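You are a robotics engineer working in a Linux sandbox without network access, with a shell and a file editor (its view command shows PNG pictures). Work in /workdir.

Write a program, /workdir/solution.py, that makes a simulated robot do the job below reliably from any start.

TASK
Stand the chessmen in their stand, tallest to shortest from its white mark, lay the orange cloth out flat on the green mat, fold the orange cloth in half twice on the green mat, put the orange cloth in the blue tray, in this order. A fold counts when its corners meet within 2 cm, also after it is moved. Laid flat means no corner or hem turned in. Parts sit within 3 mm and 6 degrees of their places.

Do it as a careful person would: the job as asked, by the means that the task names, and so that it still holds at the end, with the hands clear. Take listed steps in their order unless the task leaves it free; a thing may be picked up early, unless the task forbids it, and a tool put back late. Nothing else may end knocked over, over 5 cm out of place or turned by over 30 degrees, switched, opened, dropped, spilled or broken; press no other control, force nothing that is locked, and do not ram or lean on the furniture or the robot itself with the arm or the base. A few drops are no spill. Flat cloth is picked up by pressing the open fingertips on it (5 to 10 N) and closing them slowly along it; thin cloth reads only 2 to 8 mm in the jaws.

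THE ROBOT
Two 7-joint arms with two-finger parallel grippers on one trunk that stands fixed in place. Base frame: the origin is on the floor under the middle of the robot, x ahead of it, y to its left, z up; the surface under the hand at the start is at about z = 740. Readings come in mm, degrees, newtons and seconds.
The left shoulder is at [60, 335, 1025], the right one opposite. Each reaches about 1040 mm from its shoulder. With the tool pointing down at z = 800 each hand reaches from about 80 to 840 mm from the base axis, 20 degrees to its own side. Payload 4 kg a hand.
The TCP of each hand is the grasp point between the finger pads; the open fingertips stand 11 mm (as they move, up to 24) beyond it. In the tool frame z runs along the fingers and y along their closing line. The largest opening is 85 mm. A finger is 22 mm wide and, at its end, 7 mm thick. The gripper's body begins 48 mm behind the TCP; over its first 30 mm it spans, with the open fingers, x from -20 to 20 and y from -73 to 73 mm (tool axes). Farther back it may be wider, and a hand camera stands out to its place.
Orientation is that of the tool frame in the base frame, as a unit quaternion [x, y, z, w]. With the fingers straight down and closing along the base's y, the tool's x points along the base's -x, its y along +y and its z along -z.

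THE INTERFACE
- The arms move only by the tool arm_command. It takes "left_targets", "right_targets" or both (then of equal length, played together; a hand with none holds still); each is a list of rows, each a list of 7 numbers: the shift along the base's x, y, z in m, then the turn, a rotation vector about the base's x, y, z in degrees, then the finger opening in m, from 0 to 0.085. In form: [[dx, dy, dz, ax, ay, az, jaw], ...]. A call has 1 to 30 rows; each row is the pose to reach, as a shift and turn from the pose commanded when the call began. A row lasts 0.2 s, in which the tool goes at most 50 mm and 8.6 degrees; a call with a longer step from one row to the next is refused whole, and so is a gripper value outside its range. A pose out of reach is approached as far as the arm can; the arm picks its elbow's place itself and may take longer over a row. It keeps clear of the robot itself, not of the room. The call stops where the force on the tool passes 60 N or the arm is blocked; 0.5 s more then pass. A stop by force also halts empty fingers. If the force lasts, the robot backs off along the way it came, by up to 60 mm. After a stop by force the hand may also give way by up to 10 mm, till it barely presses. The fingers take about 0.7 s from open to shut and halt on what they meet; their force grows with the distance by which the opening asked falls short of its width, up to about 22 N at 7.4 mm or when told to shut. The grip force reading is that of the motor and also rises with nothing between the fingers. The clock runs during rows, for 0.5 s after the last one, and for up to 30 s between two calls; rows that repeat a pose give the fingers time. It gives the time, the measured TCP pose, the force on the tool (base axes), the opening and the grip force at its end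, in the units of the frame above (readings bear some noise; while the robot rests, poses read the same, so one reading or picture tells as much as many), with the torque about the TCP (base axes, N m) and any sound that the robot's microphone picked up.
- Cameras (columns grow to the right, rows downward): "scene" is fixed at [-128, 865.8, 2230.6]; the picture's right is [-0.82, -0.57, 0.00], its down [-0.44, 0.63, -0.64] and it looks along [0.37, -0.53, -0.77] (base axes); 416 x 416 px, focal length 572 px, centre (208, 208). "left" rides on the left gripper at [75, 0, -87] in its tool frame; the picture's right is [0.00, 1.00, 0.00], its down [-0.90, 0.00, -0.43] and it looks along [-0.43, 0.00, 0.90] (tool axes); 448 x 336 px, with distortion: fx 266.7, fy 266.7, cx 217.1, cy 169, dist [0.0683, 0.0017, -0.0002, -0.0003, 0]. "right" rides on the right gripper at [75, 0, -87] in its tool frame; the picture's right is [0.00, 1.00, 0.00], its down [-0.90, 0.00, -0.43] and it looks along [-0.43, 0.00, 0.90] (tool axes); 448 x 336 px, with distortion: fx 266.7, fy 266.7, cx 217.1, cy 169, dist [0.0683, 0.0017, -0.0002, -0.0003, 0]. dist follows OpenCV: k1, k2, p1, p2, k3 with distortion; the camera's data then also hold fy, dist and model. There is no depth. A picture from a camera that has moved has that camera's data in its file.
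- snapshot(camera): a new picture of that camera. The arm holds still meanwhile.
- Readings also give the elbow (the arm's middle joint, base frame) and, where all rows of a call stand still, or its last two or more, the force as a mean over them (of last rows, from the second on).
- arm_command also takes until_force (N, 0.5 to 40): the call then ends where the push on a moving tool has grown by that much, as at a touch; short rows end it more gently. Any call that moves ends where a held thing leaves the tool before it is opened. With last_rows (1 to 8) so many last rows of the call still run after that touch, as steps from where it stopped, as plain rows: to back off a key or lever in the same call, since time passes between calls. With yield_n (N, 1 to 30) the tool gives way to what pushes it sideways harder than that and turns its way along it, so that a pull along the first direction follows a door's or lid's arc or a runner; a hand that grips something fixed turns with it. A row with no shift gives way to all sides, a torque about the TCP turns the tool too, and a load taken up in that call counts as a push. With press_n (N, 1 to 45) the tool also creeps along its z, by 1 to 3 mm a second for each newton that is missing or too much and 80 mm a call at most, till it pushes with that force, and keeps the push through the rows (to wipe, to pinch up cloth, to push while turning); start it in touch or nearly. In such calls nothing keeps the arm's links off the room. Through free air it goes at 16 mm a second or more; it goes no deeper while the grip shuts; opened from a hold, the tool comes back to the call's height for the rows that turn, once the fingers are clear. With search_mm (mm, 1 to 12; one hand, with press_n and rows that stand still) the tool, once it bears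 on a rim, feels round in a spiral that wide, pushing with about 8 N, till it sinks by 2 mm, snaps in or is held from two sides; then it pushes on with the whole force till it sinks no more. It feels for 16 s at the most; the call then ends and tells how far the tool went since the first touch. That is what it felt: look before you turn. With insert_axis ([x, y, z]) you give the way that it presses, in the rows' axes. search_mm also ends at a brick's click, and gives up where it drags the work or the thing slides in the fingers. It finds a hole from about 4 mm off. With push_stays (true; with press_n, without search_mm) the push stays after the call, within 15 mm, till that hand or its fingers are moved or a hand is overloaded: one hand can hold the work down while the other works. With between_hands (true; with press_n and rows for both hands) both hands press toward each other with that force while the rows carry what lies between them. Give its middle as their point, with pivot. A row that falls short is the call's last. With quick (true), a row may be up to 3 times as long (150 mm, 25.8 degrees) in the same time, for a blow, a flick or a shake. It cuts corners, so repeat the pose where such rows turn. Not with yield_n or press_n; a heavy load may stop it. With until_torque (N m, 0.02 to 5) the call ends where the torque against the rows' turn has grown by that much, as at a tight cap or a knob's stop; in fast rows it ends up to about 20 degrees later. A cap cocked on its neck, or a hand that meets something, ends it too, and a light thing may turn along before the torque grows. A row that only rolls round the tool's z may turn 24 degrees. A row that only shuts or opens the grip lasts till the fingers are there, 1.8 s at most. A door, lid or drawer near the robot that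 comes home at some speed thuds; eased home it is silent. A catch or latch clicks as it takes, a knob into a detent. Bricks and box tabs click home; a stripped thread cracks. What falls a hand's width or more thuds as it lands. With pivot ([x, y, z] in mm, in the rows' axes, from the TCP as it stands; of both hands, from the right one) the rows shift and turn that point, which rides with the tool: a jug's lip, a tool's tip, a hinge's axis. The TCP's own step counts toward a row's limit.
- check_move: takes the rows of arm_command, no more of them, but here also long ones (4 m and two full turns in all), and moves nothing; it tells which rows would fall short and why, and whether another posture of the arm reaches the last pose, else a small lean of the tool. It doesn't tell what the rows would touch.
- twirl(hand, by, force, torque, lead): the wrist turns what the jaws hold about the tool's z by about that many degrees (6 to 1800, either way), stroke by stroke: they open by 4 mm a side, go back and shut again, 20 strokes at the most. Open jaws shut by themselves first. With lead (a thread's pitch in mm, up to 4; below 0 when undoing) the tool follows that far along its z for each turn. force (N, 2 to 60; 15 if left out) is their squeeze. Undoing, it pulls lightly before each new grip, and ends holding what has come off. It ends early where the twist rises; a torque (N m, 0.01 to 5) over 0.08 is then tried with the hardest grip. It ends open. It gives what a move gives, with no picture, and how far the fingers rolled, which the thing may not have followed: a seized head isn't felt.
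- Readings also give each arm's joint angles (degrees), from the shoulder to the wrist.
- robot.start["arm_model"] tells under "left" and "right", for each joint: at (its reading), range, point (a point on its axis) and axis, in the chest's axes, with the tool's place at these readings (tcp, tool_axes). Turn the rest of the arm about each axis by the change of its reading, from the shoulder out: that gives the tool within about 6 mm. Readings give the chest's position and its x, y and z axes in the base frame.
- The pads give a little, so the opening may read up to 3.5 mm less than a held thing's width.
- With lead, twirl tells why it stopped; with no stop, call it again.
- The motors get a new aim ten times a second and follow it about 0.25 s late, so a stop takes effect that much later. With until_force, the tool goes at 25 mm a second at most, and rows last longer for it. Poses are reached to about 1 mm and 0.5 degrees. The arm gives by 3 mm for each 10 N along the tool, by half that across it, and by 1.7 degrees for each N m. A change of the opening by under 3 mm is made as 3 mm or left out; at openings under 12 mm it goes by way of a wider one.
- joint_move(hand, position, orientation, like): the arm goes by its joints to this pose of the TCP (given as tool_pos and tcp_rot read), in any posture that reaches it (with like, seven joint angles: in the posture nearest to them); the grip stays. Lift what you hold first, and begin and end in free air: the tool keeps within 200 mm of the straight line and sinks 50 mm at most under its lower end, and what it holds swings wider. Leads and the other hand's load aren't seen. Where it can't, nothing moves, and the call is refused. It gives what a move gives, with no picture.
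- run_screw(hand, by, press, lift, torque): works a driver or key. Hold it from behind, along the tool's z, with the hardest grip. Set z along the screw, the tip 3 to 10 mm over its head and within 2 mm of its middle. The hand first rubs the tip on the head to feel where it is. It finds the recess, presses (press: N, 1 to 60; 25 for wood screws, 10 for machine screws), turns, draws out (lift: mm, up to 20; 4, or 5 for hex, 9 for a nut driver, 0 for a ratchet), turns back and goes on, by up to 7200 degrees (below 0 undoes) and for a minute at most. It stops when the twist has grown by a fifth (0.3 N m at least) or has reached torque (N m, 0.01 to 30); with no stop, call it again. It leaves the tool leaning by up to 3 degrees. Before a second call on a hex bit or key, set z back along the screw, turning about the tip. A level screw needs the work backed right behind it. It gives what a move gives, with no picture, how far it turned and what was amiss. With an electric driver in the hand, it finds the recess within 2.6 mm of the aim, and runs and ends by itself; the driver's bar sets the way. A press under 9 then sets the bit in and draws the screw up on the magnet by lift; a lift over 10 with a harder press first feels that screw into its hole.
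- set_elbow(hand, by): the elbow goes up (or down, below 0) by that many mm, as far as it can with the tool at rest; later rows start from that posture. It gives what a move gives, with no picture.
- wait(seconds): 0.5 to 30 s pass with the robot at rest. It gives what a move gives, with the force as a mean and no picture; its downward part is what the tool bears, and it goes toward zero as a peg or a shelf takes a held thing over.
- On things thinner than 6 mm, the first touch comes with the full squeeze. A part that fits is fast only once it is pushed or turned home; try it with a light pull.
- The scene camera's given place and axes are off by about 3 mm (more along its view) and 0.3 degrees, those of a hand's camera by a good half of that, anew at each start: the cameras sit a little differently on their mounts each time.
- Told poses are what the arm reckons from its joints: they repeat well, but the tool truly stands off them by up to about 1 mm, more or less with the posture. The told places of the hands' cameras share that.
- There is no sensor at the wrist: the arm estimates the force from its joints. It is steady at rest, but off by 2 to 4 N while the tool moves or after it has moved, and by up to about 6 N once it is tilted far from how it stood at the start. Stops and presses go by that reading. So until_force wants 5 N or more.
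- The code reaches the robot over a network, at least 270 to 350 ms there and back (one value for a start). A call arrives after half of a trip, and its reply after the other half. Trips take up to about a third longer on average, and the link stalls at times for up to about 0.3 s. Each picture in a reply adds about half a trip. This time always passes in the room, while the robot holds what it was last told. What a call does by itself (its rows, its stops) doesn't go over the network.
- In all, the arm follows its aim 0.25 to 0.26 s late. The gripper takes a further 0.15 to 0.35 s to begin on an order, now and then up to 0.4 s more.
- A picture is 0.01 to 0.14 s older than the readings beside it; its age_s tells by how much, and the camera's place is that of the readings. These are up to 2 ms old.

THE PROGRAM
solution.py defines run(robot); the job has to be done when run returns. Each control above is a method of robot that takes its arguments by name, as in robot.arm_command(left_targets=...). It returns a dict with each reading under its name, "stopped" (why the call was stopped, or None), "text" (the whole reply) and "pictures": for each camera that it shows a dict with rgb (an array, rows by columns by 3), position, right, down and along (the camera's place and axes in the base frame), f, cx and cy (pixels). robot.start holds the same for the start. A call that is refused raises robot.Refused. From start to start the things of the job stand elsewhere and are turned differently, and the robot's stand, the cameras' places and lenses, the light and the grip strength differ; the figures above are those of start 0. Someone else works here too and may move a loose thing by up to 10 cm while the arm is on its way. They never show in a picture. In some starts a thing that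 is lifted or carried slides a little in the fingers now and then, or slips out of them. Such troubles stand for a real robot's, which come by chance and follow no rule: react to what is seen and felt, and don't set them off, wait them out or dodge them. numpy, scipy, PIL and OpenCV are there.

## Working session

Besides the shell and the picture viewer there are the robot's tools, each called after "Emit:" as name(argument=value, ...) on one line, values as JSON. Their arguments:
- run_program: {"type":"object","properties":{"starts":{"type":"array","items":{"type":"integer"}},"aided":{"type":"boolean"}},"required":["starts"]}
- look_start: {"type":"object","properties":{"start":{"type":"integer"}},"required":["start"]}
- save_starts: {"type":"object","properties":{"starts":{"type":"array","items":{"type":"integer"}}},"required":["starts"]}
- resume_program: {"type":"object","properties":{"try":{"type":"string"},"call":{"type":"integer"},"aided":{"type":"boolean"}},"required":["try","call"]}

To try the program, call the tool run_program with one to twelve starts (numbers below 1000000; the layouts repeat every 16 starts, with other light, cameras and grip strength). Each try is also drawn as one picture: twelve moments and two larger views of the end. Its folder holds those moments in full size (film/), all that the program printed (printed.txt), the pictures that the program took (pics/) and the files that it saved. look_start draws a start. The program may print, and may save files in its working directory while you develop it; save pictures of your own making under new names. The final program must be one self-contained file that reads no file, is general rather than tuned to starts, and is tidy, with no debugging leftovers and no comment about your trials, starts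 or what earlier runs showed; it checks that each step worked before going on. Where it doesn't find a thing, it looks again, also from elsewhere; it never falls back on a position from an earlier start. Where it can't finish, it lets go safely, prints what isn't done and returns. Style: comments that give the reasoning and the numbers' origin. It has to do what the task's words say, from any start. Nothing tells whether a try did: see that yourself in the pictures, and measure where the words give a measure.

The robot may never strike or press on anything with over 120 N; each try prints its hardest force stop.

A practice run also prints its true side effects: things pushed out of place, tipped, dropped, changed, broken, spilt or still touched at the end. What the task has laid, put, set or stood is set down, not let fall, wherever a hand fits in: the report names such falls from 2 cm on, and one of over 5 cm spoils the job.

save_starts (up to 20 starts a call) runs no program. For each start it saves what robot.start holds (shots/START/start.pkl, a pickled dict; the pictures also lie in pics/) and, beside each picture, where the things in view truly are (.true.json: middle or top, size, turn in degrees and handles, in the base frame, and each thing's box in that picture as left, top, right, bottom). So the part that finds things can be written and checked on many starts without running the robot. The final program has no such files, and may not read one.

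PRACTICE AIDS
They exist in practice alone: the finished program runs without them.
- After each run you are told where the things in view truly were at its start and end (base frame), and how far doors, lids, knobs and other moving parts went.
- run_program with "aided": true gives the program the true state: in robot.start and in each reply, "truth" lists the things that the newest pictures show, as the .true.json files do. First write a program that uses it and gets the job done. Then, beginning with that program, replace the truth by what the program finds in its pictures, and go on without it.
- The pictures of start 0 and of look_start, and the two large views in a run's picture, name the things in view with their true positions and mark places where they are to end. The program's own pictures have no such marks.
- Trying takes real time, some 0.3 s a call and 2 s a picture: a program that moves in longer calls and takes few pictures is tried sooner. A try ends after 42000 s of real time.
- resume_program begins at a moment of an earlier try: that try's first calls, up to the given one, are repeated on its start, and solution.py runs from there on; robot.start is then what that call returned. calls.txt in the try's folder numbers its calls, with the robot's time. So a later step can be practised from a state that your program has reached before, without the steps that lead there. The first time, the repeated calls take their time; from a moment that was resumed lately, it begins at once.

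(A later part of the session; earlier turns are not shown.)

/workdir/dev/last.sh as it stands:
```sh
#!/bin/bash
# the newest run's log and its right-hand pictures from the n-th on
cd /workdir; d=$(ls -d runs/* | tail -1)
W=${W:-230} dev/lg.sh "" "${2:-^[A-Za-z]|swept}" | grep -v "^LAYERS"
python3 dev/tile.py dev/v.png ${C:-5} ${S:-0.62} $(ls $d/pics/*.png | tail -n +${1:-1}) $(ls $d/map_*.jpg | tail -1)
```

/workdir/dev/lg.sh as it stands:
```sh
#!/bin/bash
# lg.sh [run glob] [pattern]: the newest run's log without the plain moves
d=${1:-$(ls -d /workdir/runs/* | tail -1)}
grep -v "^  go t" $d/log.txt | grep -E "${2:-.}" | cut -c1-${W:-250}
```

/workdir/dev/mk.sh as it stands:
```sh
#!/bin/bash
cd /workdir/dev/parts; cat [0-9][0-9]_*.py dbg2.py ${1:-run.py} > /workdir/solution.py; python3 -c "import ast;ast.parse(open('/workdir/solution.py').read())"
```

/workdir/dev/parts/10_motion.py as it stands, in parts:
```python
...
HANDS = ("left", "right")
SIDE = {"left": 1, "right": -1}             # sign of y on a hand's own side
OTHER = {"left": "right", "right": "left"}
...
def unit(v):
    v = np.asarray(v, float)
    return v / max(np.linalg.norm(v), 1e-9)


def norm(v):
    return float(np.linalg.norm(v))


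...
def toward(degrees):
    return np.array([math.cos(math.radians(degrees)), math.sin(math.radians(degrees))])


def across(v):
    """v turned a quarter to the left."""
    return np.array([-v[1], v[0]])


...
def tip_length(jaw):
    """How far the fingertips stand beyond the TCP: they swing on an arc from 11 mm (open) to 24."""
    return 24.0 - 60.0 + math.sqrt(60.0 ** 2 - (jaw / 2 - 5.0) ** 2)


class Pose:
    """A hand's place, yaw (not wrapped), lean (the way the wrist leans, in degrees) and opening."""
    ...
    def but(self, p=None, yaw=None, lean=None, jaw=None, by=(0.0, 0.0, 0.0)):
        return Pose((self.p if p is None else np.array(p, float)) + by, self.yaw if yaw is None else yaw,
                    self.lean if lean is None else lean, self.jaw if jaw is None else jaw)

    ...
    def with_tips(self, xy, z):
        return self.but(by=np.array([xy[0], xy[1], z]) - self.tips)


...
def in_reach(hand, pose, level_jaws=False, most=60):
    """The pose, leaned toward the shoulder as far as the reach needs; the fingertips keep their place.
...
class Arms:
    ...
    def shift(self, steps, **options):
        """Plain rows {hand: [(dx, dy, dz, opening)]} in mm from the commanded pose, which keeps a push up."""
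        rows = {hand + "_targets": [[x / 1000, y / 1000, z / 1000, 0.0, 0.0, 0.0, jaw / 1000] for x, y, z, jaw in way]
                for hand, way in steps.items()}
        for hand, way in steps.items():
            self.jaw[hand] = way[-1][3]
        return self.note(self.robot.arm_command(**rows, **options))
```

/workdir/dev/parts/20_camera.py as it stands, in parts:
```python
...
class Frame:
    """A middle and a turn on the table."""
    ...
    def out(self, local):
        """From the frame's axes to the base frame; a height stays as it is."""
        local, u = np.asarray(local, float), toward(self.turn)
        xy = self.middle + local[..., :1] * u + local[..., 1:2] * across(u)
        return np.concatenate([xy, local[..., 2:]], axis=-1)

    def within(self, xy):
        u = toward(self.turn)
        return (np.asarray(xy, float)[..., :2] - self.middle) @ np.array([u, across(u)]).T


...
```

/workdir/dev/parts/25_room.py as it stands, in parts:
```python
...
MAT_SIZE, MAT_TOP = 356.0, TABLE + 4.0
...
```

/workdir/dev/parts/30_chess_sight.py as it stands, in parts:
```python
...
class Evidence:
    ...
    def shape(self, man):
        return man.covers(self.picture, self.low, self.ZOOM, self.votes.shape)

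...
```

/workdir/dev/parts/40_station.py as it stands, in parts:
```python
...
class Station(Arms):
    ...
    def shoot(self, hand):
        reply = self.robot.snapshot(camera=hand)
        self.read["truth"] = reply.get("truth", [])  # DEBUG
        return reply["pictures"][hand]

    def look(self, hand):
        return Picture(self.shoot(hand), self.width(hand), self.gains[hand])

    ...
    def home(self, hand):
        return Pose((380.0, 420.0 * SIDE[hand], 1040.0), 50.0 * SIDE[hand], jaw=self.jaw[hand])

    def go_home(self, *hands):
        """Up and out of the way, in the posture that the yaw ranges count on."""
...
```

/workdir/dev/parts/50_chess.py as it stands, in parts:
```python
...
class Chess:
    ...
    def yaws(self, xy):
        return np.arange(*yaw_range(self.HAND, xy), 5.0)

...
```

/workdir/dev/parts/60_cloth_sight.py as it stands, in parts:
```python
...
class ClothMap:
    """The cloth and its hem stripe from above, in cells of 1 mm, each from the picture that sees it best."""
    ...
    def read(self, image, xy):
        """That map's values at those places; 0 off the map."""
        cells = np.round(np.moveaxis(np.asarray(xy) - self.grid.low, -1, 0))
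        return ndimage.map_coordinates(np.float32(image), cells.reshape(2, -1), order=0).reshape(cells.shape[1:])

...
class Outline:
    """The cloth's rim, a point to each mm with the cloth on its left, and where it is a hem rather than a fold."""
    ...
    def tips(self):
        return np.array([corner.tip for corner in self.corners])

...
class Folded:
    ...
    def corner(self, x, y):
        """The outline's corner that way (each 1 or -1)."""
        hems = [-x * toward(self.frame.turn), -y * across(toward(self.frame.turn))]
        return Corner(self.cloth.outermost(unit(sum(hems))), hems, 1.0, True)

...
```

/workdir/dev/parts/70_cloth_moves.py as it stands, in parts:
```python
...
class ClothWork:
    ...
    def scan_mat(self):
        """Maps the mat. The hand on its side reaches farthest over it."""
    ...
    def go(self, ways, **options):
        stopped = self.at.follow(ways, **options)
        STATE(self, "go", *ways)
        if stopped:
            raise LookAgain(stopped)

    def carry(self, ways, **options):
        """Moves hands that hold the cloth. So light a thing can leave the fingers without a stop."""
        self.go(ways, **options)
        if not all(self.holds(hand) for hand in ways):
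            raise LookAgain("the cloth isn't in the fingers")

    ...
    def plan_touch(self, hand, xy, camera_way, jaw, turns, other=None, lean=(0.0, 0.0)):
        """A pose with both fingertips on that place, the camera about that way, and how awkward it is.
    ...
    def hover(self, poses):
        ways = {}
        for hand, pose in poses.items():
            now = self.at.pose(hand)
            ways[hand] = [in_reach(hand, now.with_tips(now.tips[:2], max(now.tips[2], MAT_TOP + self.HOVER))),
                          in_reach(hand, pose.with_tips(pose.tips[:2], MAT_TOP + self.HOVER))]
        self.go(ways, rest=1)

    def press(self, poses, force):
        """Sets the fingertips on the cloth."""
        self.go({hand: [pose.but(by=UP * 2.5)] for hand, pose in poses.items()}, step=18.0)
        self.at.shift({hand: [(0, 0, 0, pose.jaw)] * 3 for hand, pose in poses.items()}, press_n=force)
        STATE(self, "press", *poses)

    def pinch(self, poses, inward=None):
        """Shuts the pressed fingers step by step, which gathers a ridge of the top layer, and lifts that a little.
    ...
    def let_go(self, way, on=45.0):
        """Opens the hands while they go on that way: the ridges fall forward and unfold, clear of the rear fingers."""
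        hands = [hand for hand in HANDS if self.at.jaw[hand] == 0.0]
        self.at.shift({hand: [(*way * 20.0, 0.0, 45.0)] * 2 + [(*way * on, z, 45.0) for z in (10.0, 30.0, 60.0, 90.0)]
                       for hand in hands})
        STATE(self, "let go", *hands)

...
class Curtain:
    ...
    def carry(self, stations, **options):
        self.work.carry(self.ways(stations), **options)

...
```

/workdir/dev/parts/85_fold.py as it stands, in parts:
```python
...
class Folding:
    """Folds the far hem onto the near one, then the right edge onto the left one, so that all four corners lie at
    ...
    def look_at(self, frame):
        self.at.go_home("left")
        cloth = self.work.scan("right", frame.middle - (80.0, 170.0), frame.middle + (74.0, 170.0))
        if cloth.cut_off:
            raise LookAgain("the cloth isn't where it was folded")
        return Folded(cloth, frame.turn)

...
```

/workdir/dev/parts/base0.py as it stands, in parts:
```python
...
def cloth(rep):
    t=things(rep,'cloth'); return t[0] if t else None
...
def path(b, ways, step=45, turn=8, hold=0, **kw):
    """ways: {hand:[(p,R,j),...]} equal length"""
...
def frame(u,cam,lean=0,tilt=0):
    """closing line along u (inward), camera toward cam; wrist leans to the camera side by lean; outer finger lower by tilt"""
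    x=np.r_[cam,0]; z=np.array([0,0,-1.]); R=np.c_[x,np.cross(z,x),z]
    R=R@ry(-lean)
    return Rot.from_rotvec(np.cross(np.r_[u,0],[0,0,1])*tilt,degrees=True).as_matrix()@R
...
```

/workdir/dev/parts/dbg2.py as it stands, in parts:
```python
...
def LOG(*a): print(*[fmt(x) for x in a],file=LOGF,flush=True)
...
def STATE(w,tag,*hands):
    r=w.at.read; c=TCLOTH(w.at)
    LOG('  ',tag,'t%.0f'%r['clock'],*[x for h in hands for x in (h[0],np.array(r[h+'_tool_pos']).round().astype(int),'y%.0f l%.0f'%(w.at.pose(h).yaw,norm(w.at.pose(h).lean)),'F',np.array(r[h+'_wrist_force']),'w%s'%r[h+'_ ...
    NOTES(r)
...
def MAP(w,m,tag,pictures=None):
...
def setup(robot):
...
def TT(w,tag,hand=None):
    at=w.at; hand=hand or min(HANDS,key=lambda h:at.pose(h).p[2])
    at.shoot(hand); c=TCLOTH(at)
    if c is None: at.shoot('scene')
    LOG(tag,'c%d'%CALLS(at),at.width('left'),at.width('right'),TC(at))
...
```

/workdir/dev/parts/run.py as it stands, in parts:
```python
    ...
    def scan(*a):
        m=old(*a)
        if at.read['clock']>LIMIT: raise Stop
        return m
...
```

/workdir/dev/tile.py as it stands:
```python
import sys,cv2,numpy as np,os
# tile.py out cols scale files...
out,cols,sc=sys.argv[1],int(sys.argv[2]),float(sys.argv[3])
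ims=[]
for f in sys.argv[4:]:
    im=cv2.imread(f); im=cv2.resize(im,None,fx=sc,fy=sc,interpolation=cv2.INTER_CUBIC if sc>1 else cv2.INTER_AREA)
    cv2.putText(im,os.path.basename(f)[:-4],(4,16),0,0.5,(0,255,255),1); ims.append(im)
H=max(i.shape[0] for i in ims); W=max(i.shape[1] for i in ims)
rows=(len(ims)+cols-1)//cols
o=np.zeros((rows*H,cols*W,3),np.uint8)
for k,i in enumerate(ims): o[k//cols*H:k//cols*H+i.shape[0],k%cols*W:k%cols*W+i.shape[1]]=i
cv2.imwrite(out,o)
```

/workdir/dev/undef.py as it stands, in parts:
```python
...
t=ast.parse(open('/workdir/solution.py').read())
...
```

View /workdir/dev/v.png

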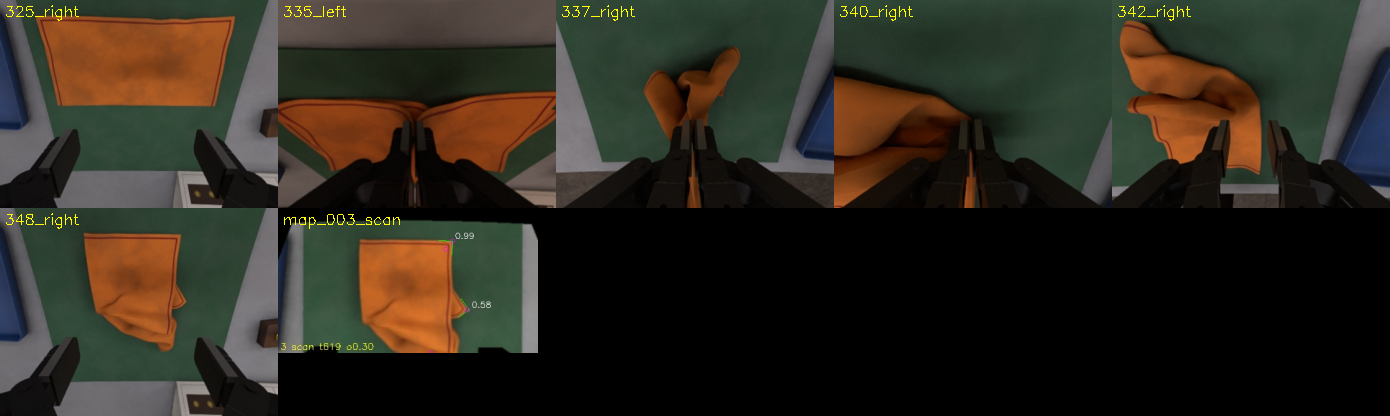

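```bash
cd /workdir; dev/last.sh 7 "^[A-Za-z]|  (pinch|lifted)" | head -9; d=$(ls -d runs/* | tail -1); python3 dev/tile.py dev/v.png 3 1.2 $d/pics/31[1368]*.png $d/map_002_scan.jpg
```

```text
setup [612.00 -80.00] [556. -390.] -5.00 901
MAP 1 scan t500 open 0.98 [[[458 50] 0.99 F e1] [[460 -248] 0.99 F e3] [[753 55] 0.99 F e1] [[754 -239] 0.99 F e3]] | [[[756 -241 745] [753 54 752] [458 51 745] [461 -245 755]] 755.00 0.99]
  pinch t522 l [603 30 770] y271 l0 F [-0.6 -0.1 6.9] w5.5 r [602 -221 770] y-269 l0 F [-1.7 0.4 7.1] w5.2
  lifted t524 l [601 31 791] y271 l0 F [-1. 0.4 -2.5] w2.4 r [601 -221 795] y-269 l0 F [-0.4 2.1 0.7] w2.4
PINCHED c524 2.40 2.40 [[[726 -244 745] [727 53 751] [479 53 745] [480 -244 754]] top 787.00 max 386.29 pairs 248.00]
UP c527 2.40 2.40 [[[613 -243 764] [613 53 766] [587 54 764] [587 -242 765]] top 912.00 max 298.14 pairs 26.02]
DOWN c536 2.40 2.40 [[[474 -235 749] [510 59 745] [473 59 745] [473 -232 755]] top 769.00 max 296.20 pairs 37.00]
LET GO c539 30.40 30.40 [[[474 -235 749] [510 59 745] [474 59 745] [473 -232 755]] top 765.00 max 296.20 pairs 36.00]
MAP 2 scan t564 open 0.48 [[[472 -235] 0.99 F e2] [[474 59] 0.99 F e0]] | [[[474 -235 749] [510 59 745] [474 59 745] [473 -232 755]] 765.00 0.53][ WARN:0@0.007] global loadsave.cpp:275 findDecoder imread_('runs/062_start58/pics/31[1368]*.png'): can't open/read file: check file path/integrity
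Traceback (most recent call last):
  File "/workdir/dev/tile.py", line 6, in <module>
    im=cv2.imread(f); im=cv2.resize(im,None,fx=sc,fy=sc,interpolation=cv2.INTER_CUBIC if sc>1 else cv2.INTER_AREA)
                         ~~~~~~~~~~^^^^^^^^^^^^^^^^^^^^^^^^^^^^^^^^^^^^^^^^^^^^^^^^^^^^^^^^^^^^^^^^^^^^^^^^^^^^^^^
cv2.error: OpenCV(4.12.0) /io/opencv/modules/imgproc/src/resize.cpp:4208: error: (-215:Assertion failed) !ssize.empty() in function 'resize'
```

View /workdir/dev/v.png

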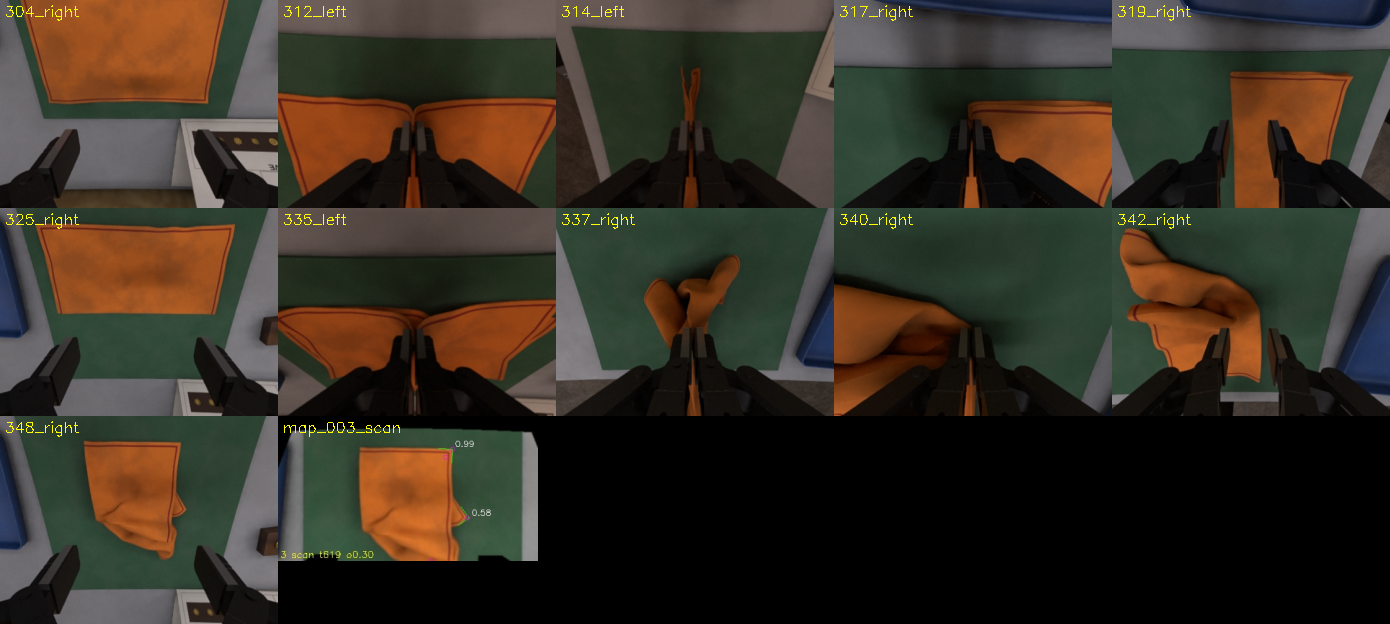

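```bash
cd /workdir; cat > dev/parts/e9lib.py <<'E'
def lay_along(w,hands,way,drop,ends,yaws,leans):
    """ends: where the fingertips end. drop: hanging length."""
    ways={h:[in_reach(h,Pose((0,0,0),yaws[h],leans[h],0.0).with_tips(ends[h]-way*back,MAT_TOP+z)) for back,z in
             ((drop+85,drop+10),(drop+10,drop-10),(drop-40,drop-40),(45,45),(20,14),(0,7))] for h in hands}
    up={h:[in_reach(h,w.at.pose(h).with_tips(w.at.pose(h).tips[:2],MAT_TOP+drop+20))] for h in hands}
    w.carry(up,step=25.0,rest=1)
    w.carry({h:ways[h][:1] for h in hands},step=20.0,rest=3)
    w.carry({h:ways[h][1:] for h in hands},step=20.0,rest=1)
    w.at.shift({h:[(0,0,0,30.0)]*3+[(*way*-5,z,30.0) for z in (10,30,60,90)] for h in hands}); TT(w,'LET GO')
def fold1(w,flat,off=0.0):
    at=w.at; t=flat.tips
    way=unit(t[0]+t[3]-t[1]-t[2]); side=across(way)
    holds={'left':(t[0]+t[1])/2-side*22-way*off/2,'right':(t[2]+t[3])/2+side*22-way*off/2}
    poses={h:w.plan_touch(h,holds[h],side*SIDE[h],50.0,{0:0.0},at.home(OTHER[h]))[0] for h in HANDS}
    w.hover(poses); w.pinch(poses)
    span=norm(holds['left']-holds['right'])
    ends={h:at.mat.out((15.0,SIDE[h]*span/2-7)) for h in HANDS}
    lay_along(w,HANDS,toward(0),130.0,ends,{h:90.0*round(poses[h].yaw/90) for h in HANDS},{h:(0,0) for h in HANDS})
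    return Frame(at.mat.out((-40.0,-7.0)),0.0)
def scoop(w,poses,inward,tilt,jaw0,gain=0.5,force=7.0):
    """outer finger on the mat"""
    at=w.at
    w.press(poses,force)
    jaws=[*np.arange(jaw0-3.0,11.0,-3.0),*[0.0]*6]
    s=math.sin(math.radians(tilt))
    def rise(j): return tip_length(j)-tip_length(jaw0)+s*(max(jaw0-16-j,0)-(jaw0-j)/2)
    at.shift({h:[(*inward*(jaw0-j)*gain,rise(j),j) for j in jaws] for h in poses})
    STATE(w,'pinch',*poses)
    at.shift({h:[(*inward*0.6*z,z,0.0) for z in (3.0,3.0,8.0,16.0,28.0)] for h in poses})
    STATE(w,'lifted',*poses)
def fold2(w,half,gather=39.0,tilt=4.5,jaw0=46.0,unfolds=37.0):
    at=w.at; u=toward(half.frame.turn); way=across(u)
    stack=half.corner(-1,1).tip
    holds={'left':half.corner(-1,-1).tip+u*14,'right':half.corner(1,-1).tip-u*14}
    goals={'left':stack+u*14,'right':half.corner(1,1).tip-u*14}
    poses={}
    for h,cam,lean in zip(HANDS,(-u,u),(0.0,10.0)):
        poses[h],cost=w.plan_touch(h,holds[h]+way*(gather-jaw0/2),cam,jaw0,{0:0.0},poses.get('left') or at.home('right'),cam*lean-way*tilt)
        LOG(h,holds[h],cost,poses[h].lean)
    at.go_home(*HANDS)
    w.go({h:[in_reach(h,p.but(by=(0.0,150.0*SIDE[h],170.0)))] for h,p in poses.items()})
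    w.hover(poses); scoop(w,poses,way,tilt,jaw0); TT(w,'PINCHED2')
    ways={}
    for h,pose in poses.items():
        start,end=at.pose(h).tips[:2],goals[h]-way*unfolds
        top=norm(goals[h]-holds[h])/2-gather
        ways[h]=[in_reach(h,pose.but(jaw=0.0).with_tips(start+(end-start)*part,MAT_TOP+5+z)) for part,z in ((0.3,top),(0.6,top),(0.93,25.0),(1.0,6.0))]
    w.carry(ways,step=25.0,rest=1); TT(w,'OVER2')
    w.let_go(way); TT(w,'LET GO2')
    w.go({h:[in_reach(h,at.pose(h).but(by=(0.0,120.0*SIDE[h],80.0)))] for h in HANDS})
    return Frame(half.frame.out((0,74)),half.frame.turn)
E
cat > dev/parts/e9r.py <<'E'
def run(robot):
    at,w=setup(robot); f=Folding(w)
    flat=Outline(w.scan_mat())
    half=f.look_at(fold1(w,flat))
    packet=f.look_at(fold2(w,half))
E
cat > dev/e9.sh <<'E'
cd /workdir; cat dev/parts/e9lib.py dev/parts/e9r.py > dev/parts/e9.py; bash dev/mk.sh e9.py; python3 dev/undef.py; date
E
bash dev/e9.sh
```

```text
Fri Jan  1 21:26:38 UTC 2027
```

Emit:
resume_program(try="059_start58", call=250, aided=true)

```text
start 58: the program ran to its end; ended at 610 s after 44 calls; force stops 0; side effects: none; picture: runs/063_start58/film.png
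truly, at the start (base frame, mm): walnut display stand middle [637.0, 287.0, 750.0], turned -81.0 degrees; brass king middle [475.0, 137.0, 780.0], turned -68.0 degrees; brass queen middle [476.0, 380.0, 775.0], turned 122.0 degrees; brass bishop middle [550.0, 230.0, 770.0], turned -24.0 degrees; brass rook middle [550.0, 143.0, 765.0], turned 138.0 degrees; brass pawn middle [481.0, 196.0, 761.0], turned 138.0 degrees; brass pawn middle [460.0, 331.0, 761.0], turned -12.0 degrees; orange cloth middle [835.0, -335.0, 758.0], its own corners [[755.0, -291.0, 749.0], [752.0, -386.0, 751.0], [935.0, -331.0, 741.0], [875.0, -206.0, 741.0]], 35% lying open; green mat top [612.0, -80.0, 744.0], turned 90.0 degrees; blue tray top [556.0, -390.0, 744.0], turned 85.0 degrees; blue tray middle [556.0, -390.0, 752.0], turned -95.0 degrees
truly, at the end (base frame, mm): walnut display stand middle [637.0, 288.0, 750.0], turned -82.0 degrees; brass king middle [622.0, 392.0, 792.0], turned -52.0 degrees; brass queen middle [628.0, 350.0, 787.0], turned 142.0 degrees; brass bishop middle [634.0, 309.0, 782.0], turned -4.0 degrees; brass rook middle [640.0, 267.0, 777.0], turned 157.0 degrees; brass pawn middle [646.0, 226.0, 773.0], turned 155.0 degrees; brass pawn middle [652.0, 184.0, 773.0], turned 4.0 degrees; orange cloth middle [566.0, -67.0, 750.0], its own corners [[568.0, -187.0, 750.0], [497.0, 60.0, 745.0], [490.0, 55.0, 746.0], [499.0, -108.0, 778.0]], 40% lying open; green mat top [612.0, -80.0, 744.0], turned 90.0 degrees; chessmen leaflet middle [886.0, 220.0, 873.0], turned -90.0 degrees; blue tray middle [556.0, -390.0, 752.0], turned -95.0 degrees
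```

```bash
cd /workdir; dev/last.sh 9 "^[A-Za-z]|  (press|pinch|lifted)" | tail -n +6
```

```text
LET GO c538 30.40 30.40 [[[501 -237 747] [497 60 745] [497 61 747] [498 -235 756]] top 758.00 max 298.03 pairs 3.61]
MAP 2 scan t563 open 0.51 [[[498 -239] 0.99 F e4] [[498 60] 0.99 F e1]] | [[[501 -237 747] [497 60 745] [497 61 747] [498 -235 756]] 758.00 0.53]
left [512.7 -237.3] 0.60 [-4. -4.5]
right [631.4 -236.4] 1.10 [10. -4.5]
  press t581 l [511 -225 767] y0 l6 F [-2.7 -1. 6.5] w47.5 r [635 -222 769] y-180 l11 F [-0.3 0.4 5.9] w46.4
  pinch t586 l [512 -204 770] y0 l6 F [-1.5 -4.2 4.8] w8.4 r [635 -199 772] y-180 l11 F [-0.3 -0.4 5. ] w6.0
  lifted t588 l [512 -182 792] y0 l6 F [1.7 -1.3 -2.5] w1.9 r [635 -182 798] y-180 l11 F [1. -2.4 0.2] w1.9
PINCHED2 c588 1.90 1.90 [[[512 -217 754] [497 60 745] [490 55 746] [511 -183 794]] top 794.00 max 277.41 pairs 34.01]
OVER2 c592 1.90 1.90 [[[568 -199 762] [497 60 745] [490 55 746] [511 -144 851]] top 851.00 max 268.56 pairs 79.21]
LET GO2 c594 44.90 44.90 [[[568 -187 750] [497 60 745] [490 55 746] [499 -108 778]] top 782.00 max 257.00 pairs 104.89]
MAP 3 scan t610 open 0.39 [[[490 55] 0.99 F e0] [[633 -138] 0.31  e82] [[503 -138] 0.19  e30]] | [[[568 -187 750] [497 60 745] [490 55 746] [499 -108 778]] 782.00 0.40]
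```

View /workdir/dev/v.png

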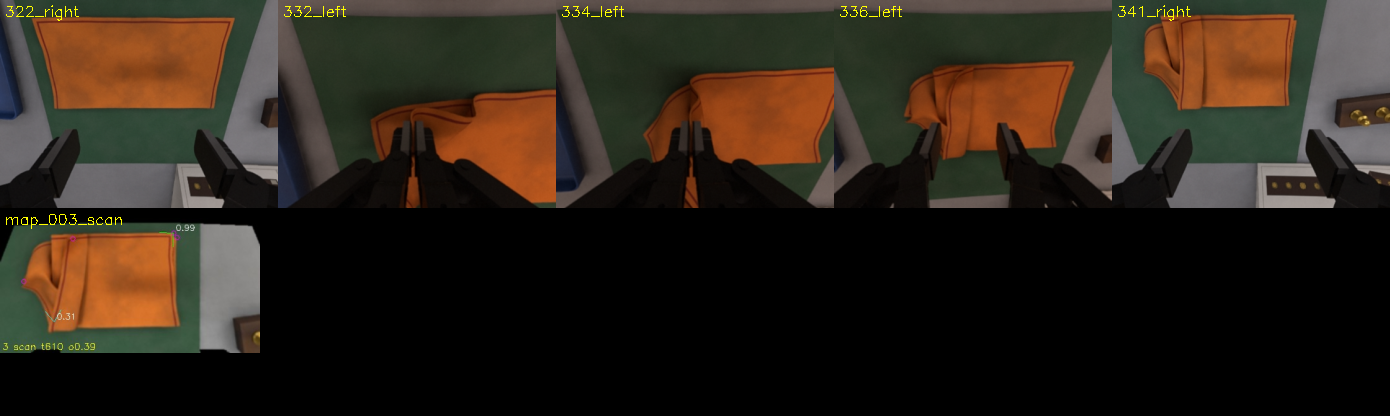

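```bash
cd /workdir; tail -22 runs/063_start58/calls.txt | tr '\n' ';'; grep -A12 "^PINCHED2" runs/063_start58/log.txt | cut -c1-220 | head; cat > dev/parts/e9r.py <<'E'
def staged(w,hand,pose,inward,tilt,jaw0,gain=0.5,force=7.0,stops=(34,25,13,0)):
    at=w.at
    w.hover({hand:pose}); w.press({hand:pose},force); TT(w,'P',hand)
    s=math.sin(math.radians(tilt))
    def at_(j): return np.array([*inward*(jaw0-j)*gain,tip_length(j)-tip_length(jaw0)+s*(max(jaw0-16-j,0)-(jaw0-j)/2)])
    now=jaw0
    for stop in stops:
        jaws=[*np.arange(now-3.0,max(stop,12)-1,-3.0),*[stop]*(6 if stop==0 else 1)]
        at.shift({hand:[(*(at_(j)-at_(now)),j) for j in jaws]}); now=stop
        STATE(w,'pinch',hand); TT(w,'S%d'%stop,hand)
    for z in (3,8):
        at.shift({hand:[(0,0,z,0.0)]*3}); STATE(w,'lifted',hand); TT(w,'L',hand)
    at.shift({hand:[(0,0,z,40.0) for z in (0,0,0,20,50,80)]}); TT(w,'R',hand)
def run(robot):
    at,w=setup(robot); f=Folding(w)
    half=f.look_at(Frame(at.mat.out((-40.0,-7.0)),0.0))
    u=toward(half.frame.turn); v=across(u)
    for hand,y,tilt in (('right',-1,4.5),('left',1,6.5)):
        at.go_home(OTHER[hand])
        way=-y*v
        pose,cost=w.plan_touch(hand,half.corner(-1,y).tip+u*14+way*(39-23),-u,46.0,{0:0.0},None,-way*tilt)
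        staged(w,hand,pose,way,tilt,46.0)
E
bash dev/e9.sh
```

```text
273 553.7 s joint_move;274 558.9 s arm_command;275 562.9 s arm_command;276 563.2 s snapshot;277 564.6 s arm_command;278 568.3 s joint_move;279 573.5 s arm_command;280 577.8 s arm_command;281 579.8 s arm_command;282 581.3 s arm_command;283 585.5 s arm_command;284 587.9 s arm_command;285 588.3 s snapshot;286 591.6 s arm_command;287 591.9 s snapshot;288 594.0 s arm_command;289 594.4 s snapshot;290 597.0 s arm_command;291 601.9 s joint_move;292 607.9 s arm_command;293 609.5 s arm_command;294 609.9 s snapshot;PINCHED2 c588 1.90 1.90 [[[512 -217 754] [497 60 745] [490 55 746] [511 -183 794]] top 794.00 max 277.41 pairs 34.01]
  go t592 l [512 -144 849] y0 l6 F [-0.3 -0.5 -2.3] w1.9 r [635 -133 866] y-180 l11 F [1.2 0.5 -0.2] w1.9
 > left hand out of reach, approached as far as the arm can: row 4 (row 4: the arm would meet the other arm; short by 19.0 mm and 0.0 degrees)
OVER2 c592 1.90 1.90 [[[568 -199 762] [497 60 745] [490 55 746] [511 -144 851]] top 851.00 max 268.56 pairs 79.21]
  let go t594 l [511 -100 883] y0 l6 F [-0.7 0.8 -1.3] w44.9 r [634 -88 926] y-180 l11 F [-0.5 2.1 0.8] w44.9
 > left hand out of reach, approached as far as the arm can: row 5 (row 5: the arm would meet the other arm; short by 25.0 mm and 0.0 degrees)
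LET GO2 c594 44.90 44.90 [[[568 -187 750] [497 60 745] [490 55 746] [499 -108 778]] top 782.00 max 257.00 pairs 104.89]
  go t597 l [511 20 964] y0 l6 F [-0.4 -0.6 -0.2] w44.9 r [634 -207 1006] y-180 l9 F [0.4 0.1 1.9] w44.9
  go t610 r [577 -14 944] y0 l1 F [-0.8 -0.1 0.7] w84.8
MAP 3 scan t610 open 0.39 [[[490 55] 0.99 F e0] [[633 -138] 0.31  e82] [[503 -138] 0.19  e30]] | [[[568 -187 750] [497 60 745] [490 55 746] [499 -108 778]] 782.00 0.40]
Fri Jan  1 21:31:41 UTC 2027
```

Emit:
resume_program(try="063_start58", call=276, aided=true)

```text
start 58: the program ran to its end; ended at 623 s after 44 calls; force stops 0; side effects: none; picture: runs/064_start58/film.png
truly, at the start (base frame, mm): walnut display stand middle [637.0, 287.0, 750.0], turned -81.0 degrees; brass king middle [475.0, 137.0, 780.0], turned -68.0 degrees; brass queen middle [476.0, 380.0, 775.0], turned 122.0 degrees; brass bishop middle [550.0, 230.0, 770.0], turned -24.0 degrees; brass rook middle [550.0, 143.0, 765.0], turned 138.0 degrees; brass pawn middle [481.0, 196.0, 761.0], turned 138.0 degrees; brass pawn middle [460.0, 331.0, 761.0], turned -12.0 degrees; orange cloth middle [835.0, -335.0, 758.0], its own corners [[755.0, -291.0, 749.0], [752.0, -386.0, 751.0], [935.0, -331.0, 741.0], [875.0, -206.0, 741.0]], 35% lying open; green mat top [612.0, -80.0, 744.0], turned 90.0 degrees; blue tray top [556.0, -390.0, 744.0], turned 85.0 degrees; blue tray middle [556.0, -390.0, 752.0], turned -95.0 degrees
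truly, at the end (base frame, mm): walnut display stand middle [637.0, 288.0, 750.0], turned -82.0 degrees; brass king middle [622.0, 392.0, 792.0], turned -52.0 degrees; brass queen middle [628.0, 350.0, 787.0], turned 142.0 degrees; brass bishop middle [634.0, 309.0, 782.0], turned -4.0 degrees; brass rook middle [640.0, 267.0, 777.0], turned 157.0 degrees; brass pawn middle [646.0, 226.0, 773.0], turned 155.0 degrees; brass pawn middle [652.0, 184.0, 773.0], turned 4.0 degrees; orange cloth middle [566.0, -91.0, 748.0], its own corners [[506.0, -231.0, 751.0], [496.0, 31.0, 745.0], [496.0, 36.0, 747.0], [500.0, -226.0, 774.0]], 50% lying open; green mat top [612.0, -80.0, 744.0], turned 90.0 degrees; blue tray top [556.0, -390.0, 744.0], turned 85.0 degrees; blue tray middle [556.0, -390.0, 752.0], turned -95.0 degrees; chessmen leaflet middle [886.0, 220.0, 873.0], turned -90.0 degrees
```

```bash
cd /workdir; cat > dev/crop.py <<'E'
import sys,cv2,numpy as np,os,glob
# crop.py cols scale first : centre crops of the newest run's hand pictures
d=sorted(glob.glob('/workdir/runs/*'),key=os.path.getmtime)[-1]
cols,sc,first=int(sys.argv[1]),float(sys.argv[2]),int(sys.argv[3])
x0,x1,y0,y1=map(int,sys.argv[4:8]) if len(sys.argv)>7 else (127,307,110,260)
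ims=[]
for f in sorted(glob.glob(d+'/pics/*.png'))[first:]:
    im=cv2.imread(f)[y0:y1,x0:x1]; im=np.uint8(255*(im/255.)**0.65); im=cv2.resize(im,None,fx=sc,fy=sc,interpolation=cv2.INTER_CUBIC)
    cv2.putText(im,os.path.basename(f)[:-4],(4,16),0,0.5,(0,255,255),1); ims.append(im)
H,W=ims[0].shape[:2]; o=np.zeros(((len(ims)+cols-1)//cols*H,cols*W,3),np.uint8)
for k,i in enumerate(ims): o[k//cols*H:k//cols*H+H,k%cols*W:k%cols*W+W]=i
cv2.imwrite('/workdir/dev/v.png',o)
E
dev/lg.sh "" "^[A-Za-z]|  (press|pinch|lifted)" | sed 's/ top.*//' | tail -n +3; ls $(ls -d runs/* | tail -1)/pics/*.png | wc -l; python3 dev/crop.py 4 2 -16
```

```text
  press t576 r [514 -223 767] y0 l4 F [-3. 1.3 7.2] w46.8
P c576 30.40 46.80 [[[501 -237 747] [497 60 745] [497 61 747] [499 -234 758]]
  pinch t578 r [514 -221 768] y0 l4 F [-1.9 -5.6 8.3] w35.5
S34 c578 30.40 35.50 [[[501 -234 746] [497 60 745] [496 58 746] [501 -233 761]]
  pinch t581 r [515 -213 769] y0 l4 F [0.8 -1.3 7.2] w22.8
S25 c581 30.40 22.80 [[[501 -221 746] [497 60 745] [496 58 746] [502 -218 778]]
  pinch t583 r [515 -207 770] y-0 l4 F [0.7 -1. 5.7] w12.8
S13 c583 30.40 12.80 [[[500 -209 747] [497 60 745] [496 58 746] [503 -201 783]]
  pinch t586 r [514 -200 770] y0 l4 F [-0.1 0. 6.9] w3.1
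S0 c586 30.40 3.10 [[[500 -198 747] [497 60 745] [496 58 746] [501 -199 783]]
  lifted t588 r [514 -200 770] y0 l4 F [1.4 1. 2.2] w3.1
L c588 30.40 3.10 [[[499 -198 748] [497 60 745] [496 58 746] [500 -199 784]]
  lifted t590 r [513 -199 778] y0 l4 F [-0.2 -0.4 1.2] w3.1
L c590 30.40 3.10 [[[499 -197 756] [497 60 745] [496 58 746] [499 -199 792]]
R c594 30.40 40.00 [[[506 -231 751] [497 60 745] [496 58 746] [500 -226 774]]
  press t605 l [513 45 768] y0 l6 F [-0.8 1.3 6.7] w46.8
P c605 46.80 40.00 [[[506 -231 751] [497 60 745] [496 58 746] [500 -226 774]]
  pinch t608 l [514 42 769] y1 l6 F [-1. 5.6 5.6] w35.5
S34 c608 35.50 40.00 [[[506 -231 751] [498 57 745] [497 56 746] [500 -226 774]]
  pinch t610 l [514 37 769] y0 l6 F [-0.4 3.2 2.7] w25.2
S25 c610 25.20 40.00 [[[506 -231 751] [498 46 745] [497 46 746] [500 -226 774]]
  pinch t612 l [513 30 770] y0 l6 F [-0.1 1.7 3.4] w15.6
S13 c612 15.60 40.00 [[[506 -231 751] [497 35 745] [496 34 747] [500 -226 774]]
  pinch t615 l [513 22 770] y0 l6 F [-0.7 1.7 3.4] w1.9
S0 c615 1.90 40.00 [[[506 -231 751] [497 27 745] [505 21 759] [500 -226 774]]
  lifted t617 l [513 22 771] y0 l6 F [-0.8 -0.5 -1.3] w1.9
L c617 1.90 40.00 [[[506 -231 751] [498 30 745] [505 21 761] [500 -226 774]]
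  lifted t619 l [513 22 780] y0 l6 F [-0.2 -1. -2.5] w1.9
L c619 1.90 40.00 [[[506 -231 751] [496 31 745] [504 21 769] [500 -226 774]]
R c623 40.00 40.00 [[[506 -231 751] [496 31 745] [496 36 747] [500 -226 774]]
21
```

View /workdir/dev/v.png

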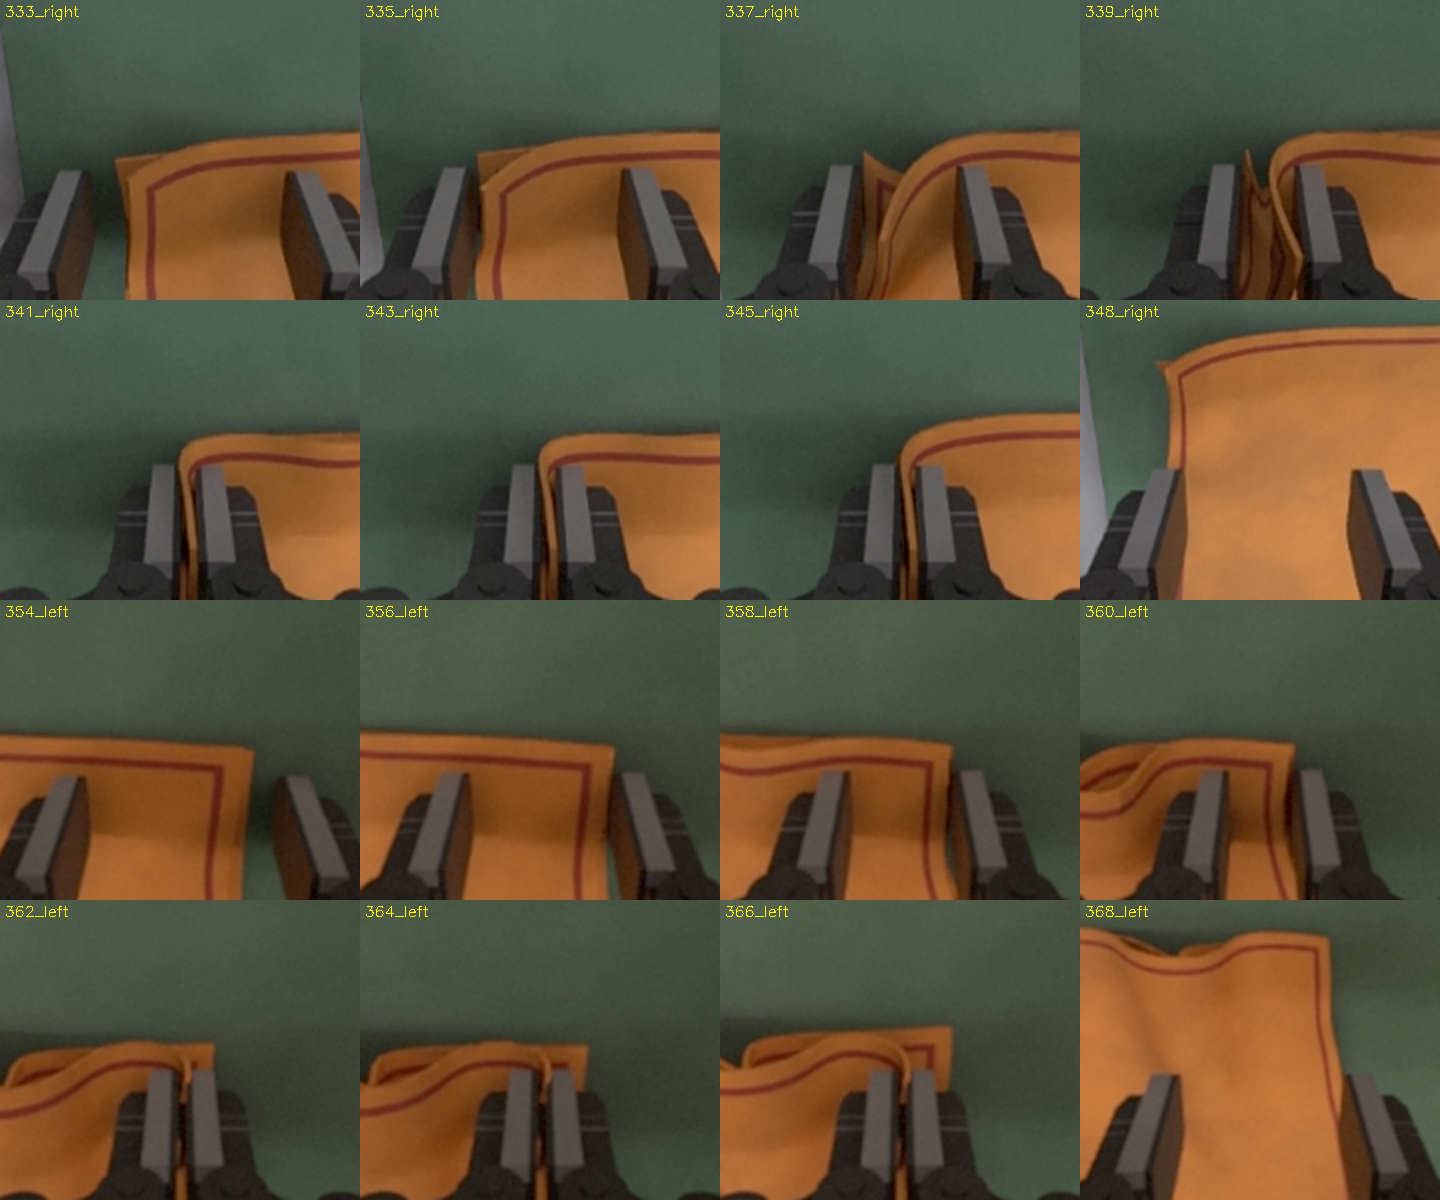

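```bash
cd /workdir; python3 - <<'E'
s=open('dev/parts/e9lib.py').read()
s=s.replace("def rise(j): return tip_length(j)-tip_length(jaw0)+s*(max(jaw0-16-j,0)-(jaw0-j)/2)","def rise(j): return tip_length(j)-tip_length(jaw0)+s*(jaw0-j)/2")
s=s.replace("gain=0.5,force=7.0","gain=0.5,force=10.0")
s=s.replace("[(*inward*0.6*z,z,0.0) for z in (3.0,3.0,8.0,16.0,28.0)]","[(*inward*0.3*z,z,0.0) for z in (2.0,2.0,2.0,3.0,3.0,8.0,16.0,28.0)]")
s=s.replace("tilt=4.5","tilt=3.2")
s=s.replace("ways[h]=[in_reach(h,pose.but(jaw=0.0)","ways[h]=[in_reach(h,pose.but(jaw=0.0,lean=(pose.lean[0],8.0*SIDE[h]))")
s=s.replace("TT(w,'PINCHED2')","TT(w,'PINCHED2','left'); at.shoot('right')")
open('dev/parts/e9lib.py','w').write(s)
E
cat > dev/parts/e9r.py <<'E'
def run(robot):
    at,w=setup(robot); f=Folding(w)
    half=f.look_at(Frame(at.mat.out((-40.0,-7.0)),0.0))
    packet=f.look_at(fold2(w,half))
E
bash dev/e9.sh
```

```text
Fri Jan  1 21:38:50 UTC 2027
```

Emit:
resume_program(try="063_start58", call=276, aided=true)

```text
start 58: the program crashed; ended at 600 s after 17 calls; force stops 0; side effects: polishing cloth is still touched; picture: runs/065_start58/film.png
truly, at the start (base frame, mm): walnut display stand middle [637.0, 287.0, 750.0], turned -81.0 degrees; brass king middle [475.0, 137.0, 780.0], turned -68.0 degrees; brass queen middle [476.0, 380.0, 775.0], turned 122.0 degrees; brass bishop middle [550.0, 230.0, 770.0], turned -24.0 degrees; brass rook middle [550.0, 143.0, 765.0], turned 138.0 degrees; brass pawn middle [481.0, 196.0, 761.0], turned 138.0 degrees; brass pawn middle [460.0, 331.0, 761.0], turned -12.0 degrees; orange cloth middle [835.0, -335.0, 758.0], its own corners [[755.0, -291.0, 749.0], [752.0, -386.0, 751.0], [935.0, -331.0, 741.0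], [875.0, -206.0, 741.0]], 35% lying open; green mat top [612.0, -80.0, 744.0], turned 90.0 degrees; blue tray top [556.0, -390.0, 744.0], turned 85.0 degrees; blue tray middle [556.0, -390.0, 752.0], turned -95.0 degrees
truly, at the end (base frame, mm): walnut display stand middle [637.0, 288.0, 750.0], turned -82.0 degrees; brass king middle [622.0, 392.0, 792.0], turned -52.0 degrees; brass queen middle [628.0, 350.0, 787.0], turned 142.0 degrees; brass bishop middle [634.0, 309.0, 782.0], turned -4.0 degrees; brass rook middle [640.0, 267.0, 777.0], turned 157.0 degrees; brass pawn middle [646.0, 226.0, 773.0], turned 155.0 degrees; brass pawn middle [652.0, 184.0, 773.0], turned 4.0 degrees; orange cloth middle [561.0, -26.0, 753.0], its own corners [[569.0, -117.0, 759.0], [497.0, 60.0, 745.0], [475.0, 47.0, 745.0], [509.0, 26.0, 780.0]], 28% lying open; green mat top [612.0, -80.0, 744.0], turned 90.0 degrees; chessmen leaflet middle [886.0, 220.0, 873.0], turned -90.0 degrees; blue tray middle [556.0, -390.0, 752.0], turned -95.0 degrees
Traceback (most recent call last):
  File "solution.py", line 2067, in run
    packet=f.look_at(fold2(w,half))
                     ~~~~~^^^^^^^^
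  File "solution.py", line 2060, in fold2
    w.carry(ways,step=25.0,rest=1); TT(w,'OVER2')
    ~~~~~~~^^^^^^^^^^^^^^^^^^^^^^^
  File "solution.py", line 1425, in carry
    raise LookAgain("the cloth isn't in the fingers")
<run_path>.LookAgain: the cloth isn't in the fingers
```

```bash
cd /workdir; dev/last.sh 6 "^[A-Za-z]|  (press|pinch|lifted)| > " | tail -n +3 | sed 's/ top.*//'
```

```text
left [512.7 -237.3] 0.44 [-3. -3.2]
right [631.4 -236.4] 1.05 [10. -3.2]
  press t586 l [512 -224 767] y-0 l4 F [-2.7 0.5 8.8] w47.2 r [635 -222 768] y-180 l10 F [-0.1 -0.3 9.2] w46.8
  pinch t591 l [512 -203 770] y0 l4 F [-1.4 -5.4 6.4] w6.8 r [634 -200 770] y-180 l10 F [0.3 -3.7 5.5] w6.8
  lifted t594 l [511 -190 791] y0 l4 F [-0.3 0.1 -1.3] w1.9 r [634 -190 794] y-180 l10 F [-0.8 -0.6 2.3] w0.8
PINCHED2 c594 1.90 0.80 [[[505 -221 753] [497 60 745] [479 46 745] [509 -191 792]]
```

View /workdir/dev/v.png

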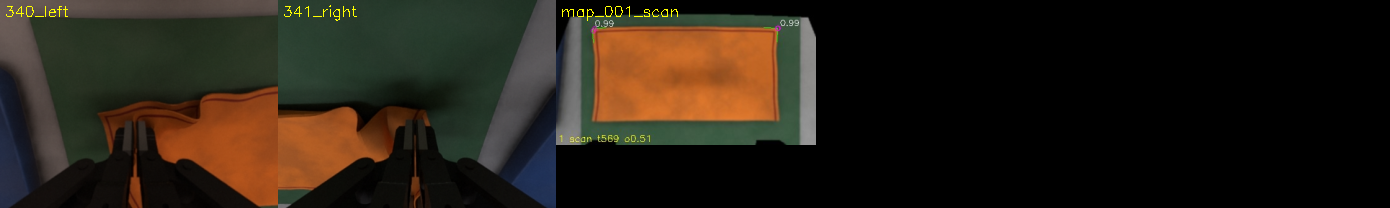

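```bash
cd /workdir; cat >> dev/parts/e9lib.py <<'E'
def fold2m(w,f,half,push=18.0,lean=25.0,edge_in=4.0,crease_in=6.0,jaw=50.0):
    at=w.at; u=toward(half.frame.turn); v=across(u)
    def holds(half):
        c=lambda x,y:half.corner(x,y).tip
        rel=half.frame.within(half.cloth.points); mid=rel[(abs(rel[:,1])<36)&(abs(rel[:,1])>22)]
        y=[half.frame.within((c(x,1)+c(x,-1))/2)[1] for x in (-1,1)]
        return half.frame.out((np.percentile(mid[:,0],0.3),y[0])),half.frame.out((np.percentile(mid[:,0],99.7),y[1]))
    hem,crease=holds(half)
    at.go_home('right')
    pose,cost=w.plan_touch('left',hem+u*16,-u,jaw,{0:0.0})
    w.hover({'left':pose}); w.press({'left':pose},4.0)
    at.shift({'left':[(*u*push*min(k/4,1),0,jaw) for k in range(1,7)]},press_n=4.0); TT(w,'SLID','left')
    w.rise('left'); TT(w,'RISEN','left')
    close=ClothMap([at.look('left')],hem-(50,100),hem+(70,100)); MAP(w,close,'close')
    rel=half.frame.within(close.points)-half.frame.within(hem); mid=rel[(abs(rel[:,1])<36)&(abs(rel[:,1])>22)]
    moved=np.percentile(mid[:,0],0.3); LOG('lower moved',moved); hem=hem+u*moved
    poses={}
    for h,xy,cam,l in zip(HANDS,(hem+u*(edge_in+11*math.cos(math.radians(lean))),crease-u*crease_in),(-u,u),(lean,0.0)):
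        poses[h],cost=w.plan_touch(h,xy,cam,jaw,{0:0.0},poses.get('left') or at.home('right'),cam*l)
        LOG(h,xy,cost,poses[h].lean)
    w.hover({'left':poses['left']})
    w.go({'right':[in_reach('right',poses['right'].but(by=(0.0,-150.0,170.0)))]})
    w.hover(poses); w.pinch(poses); TT(w,'PINCHED2','left'); at.shoot('right')
    ends={h:poses[h].tips[:2]-v*(half.frame.within(poses[h].tips[:2])[1]+40) for h in HANDS}
    lay_along(w,HANDS,-v,130.0,ends,{h:poses[h].yaw for h in HANDS},{h:poses[h].lean for h in HANDS})
    w.go({h:[in_reach(h,at.pose(h).but(by=(0.0,120.0*SIDE[h],80.0)))] for h in HANDS})
    return Frame(half.frame.middle,half.frame.turn)
E
sed -i "s/w.carry(up,step=25.0,rest=1)$/w.carry(up,step=25.0,rest=1); TT(w,'UP')/" dev/parts/e9lib.py
cat > dev/parts/e9r.py <<'E'
def run(robot):
    at,w=setup(robot); f=Folding(w)
    half=f.look_at(Frame(at.mat.out((-40.0,-7.0)),0.0))
    fr=fold2m(w,f,half)
    at.go_home('left'); w.scan('right',fr.middle-(80,170),fr.middle+(74,170))
E
bash dev/e9.sh
```

```text
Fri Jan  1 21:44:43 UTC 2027
```

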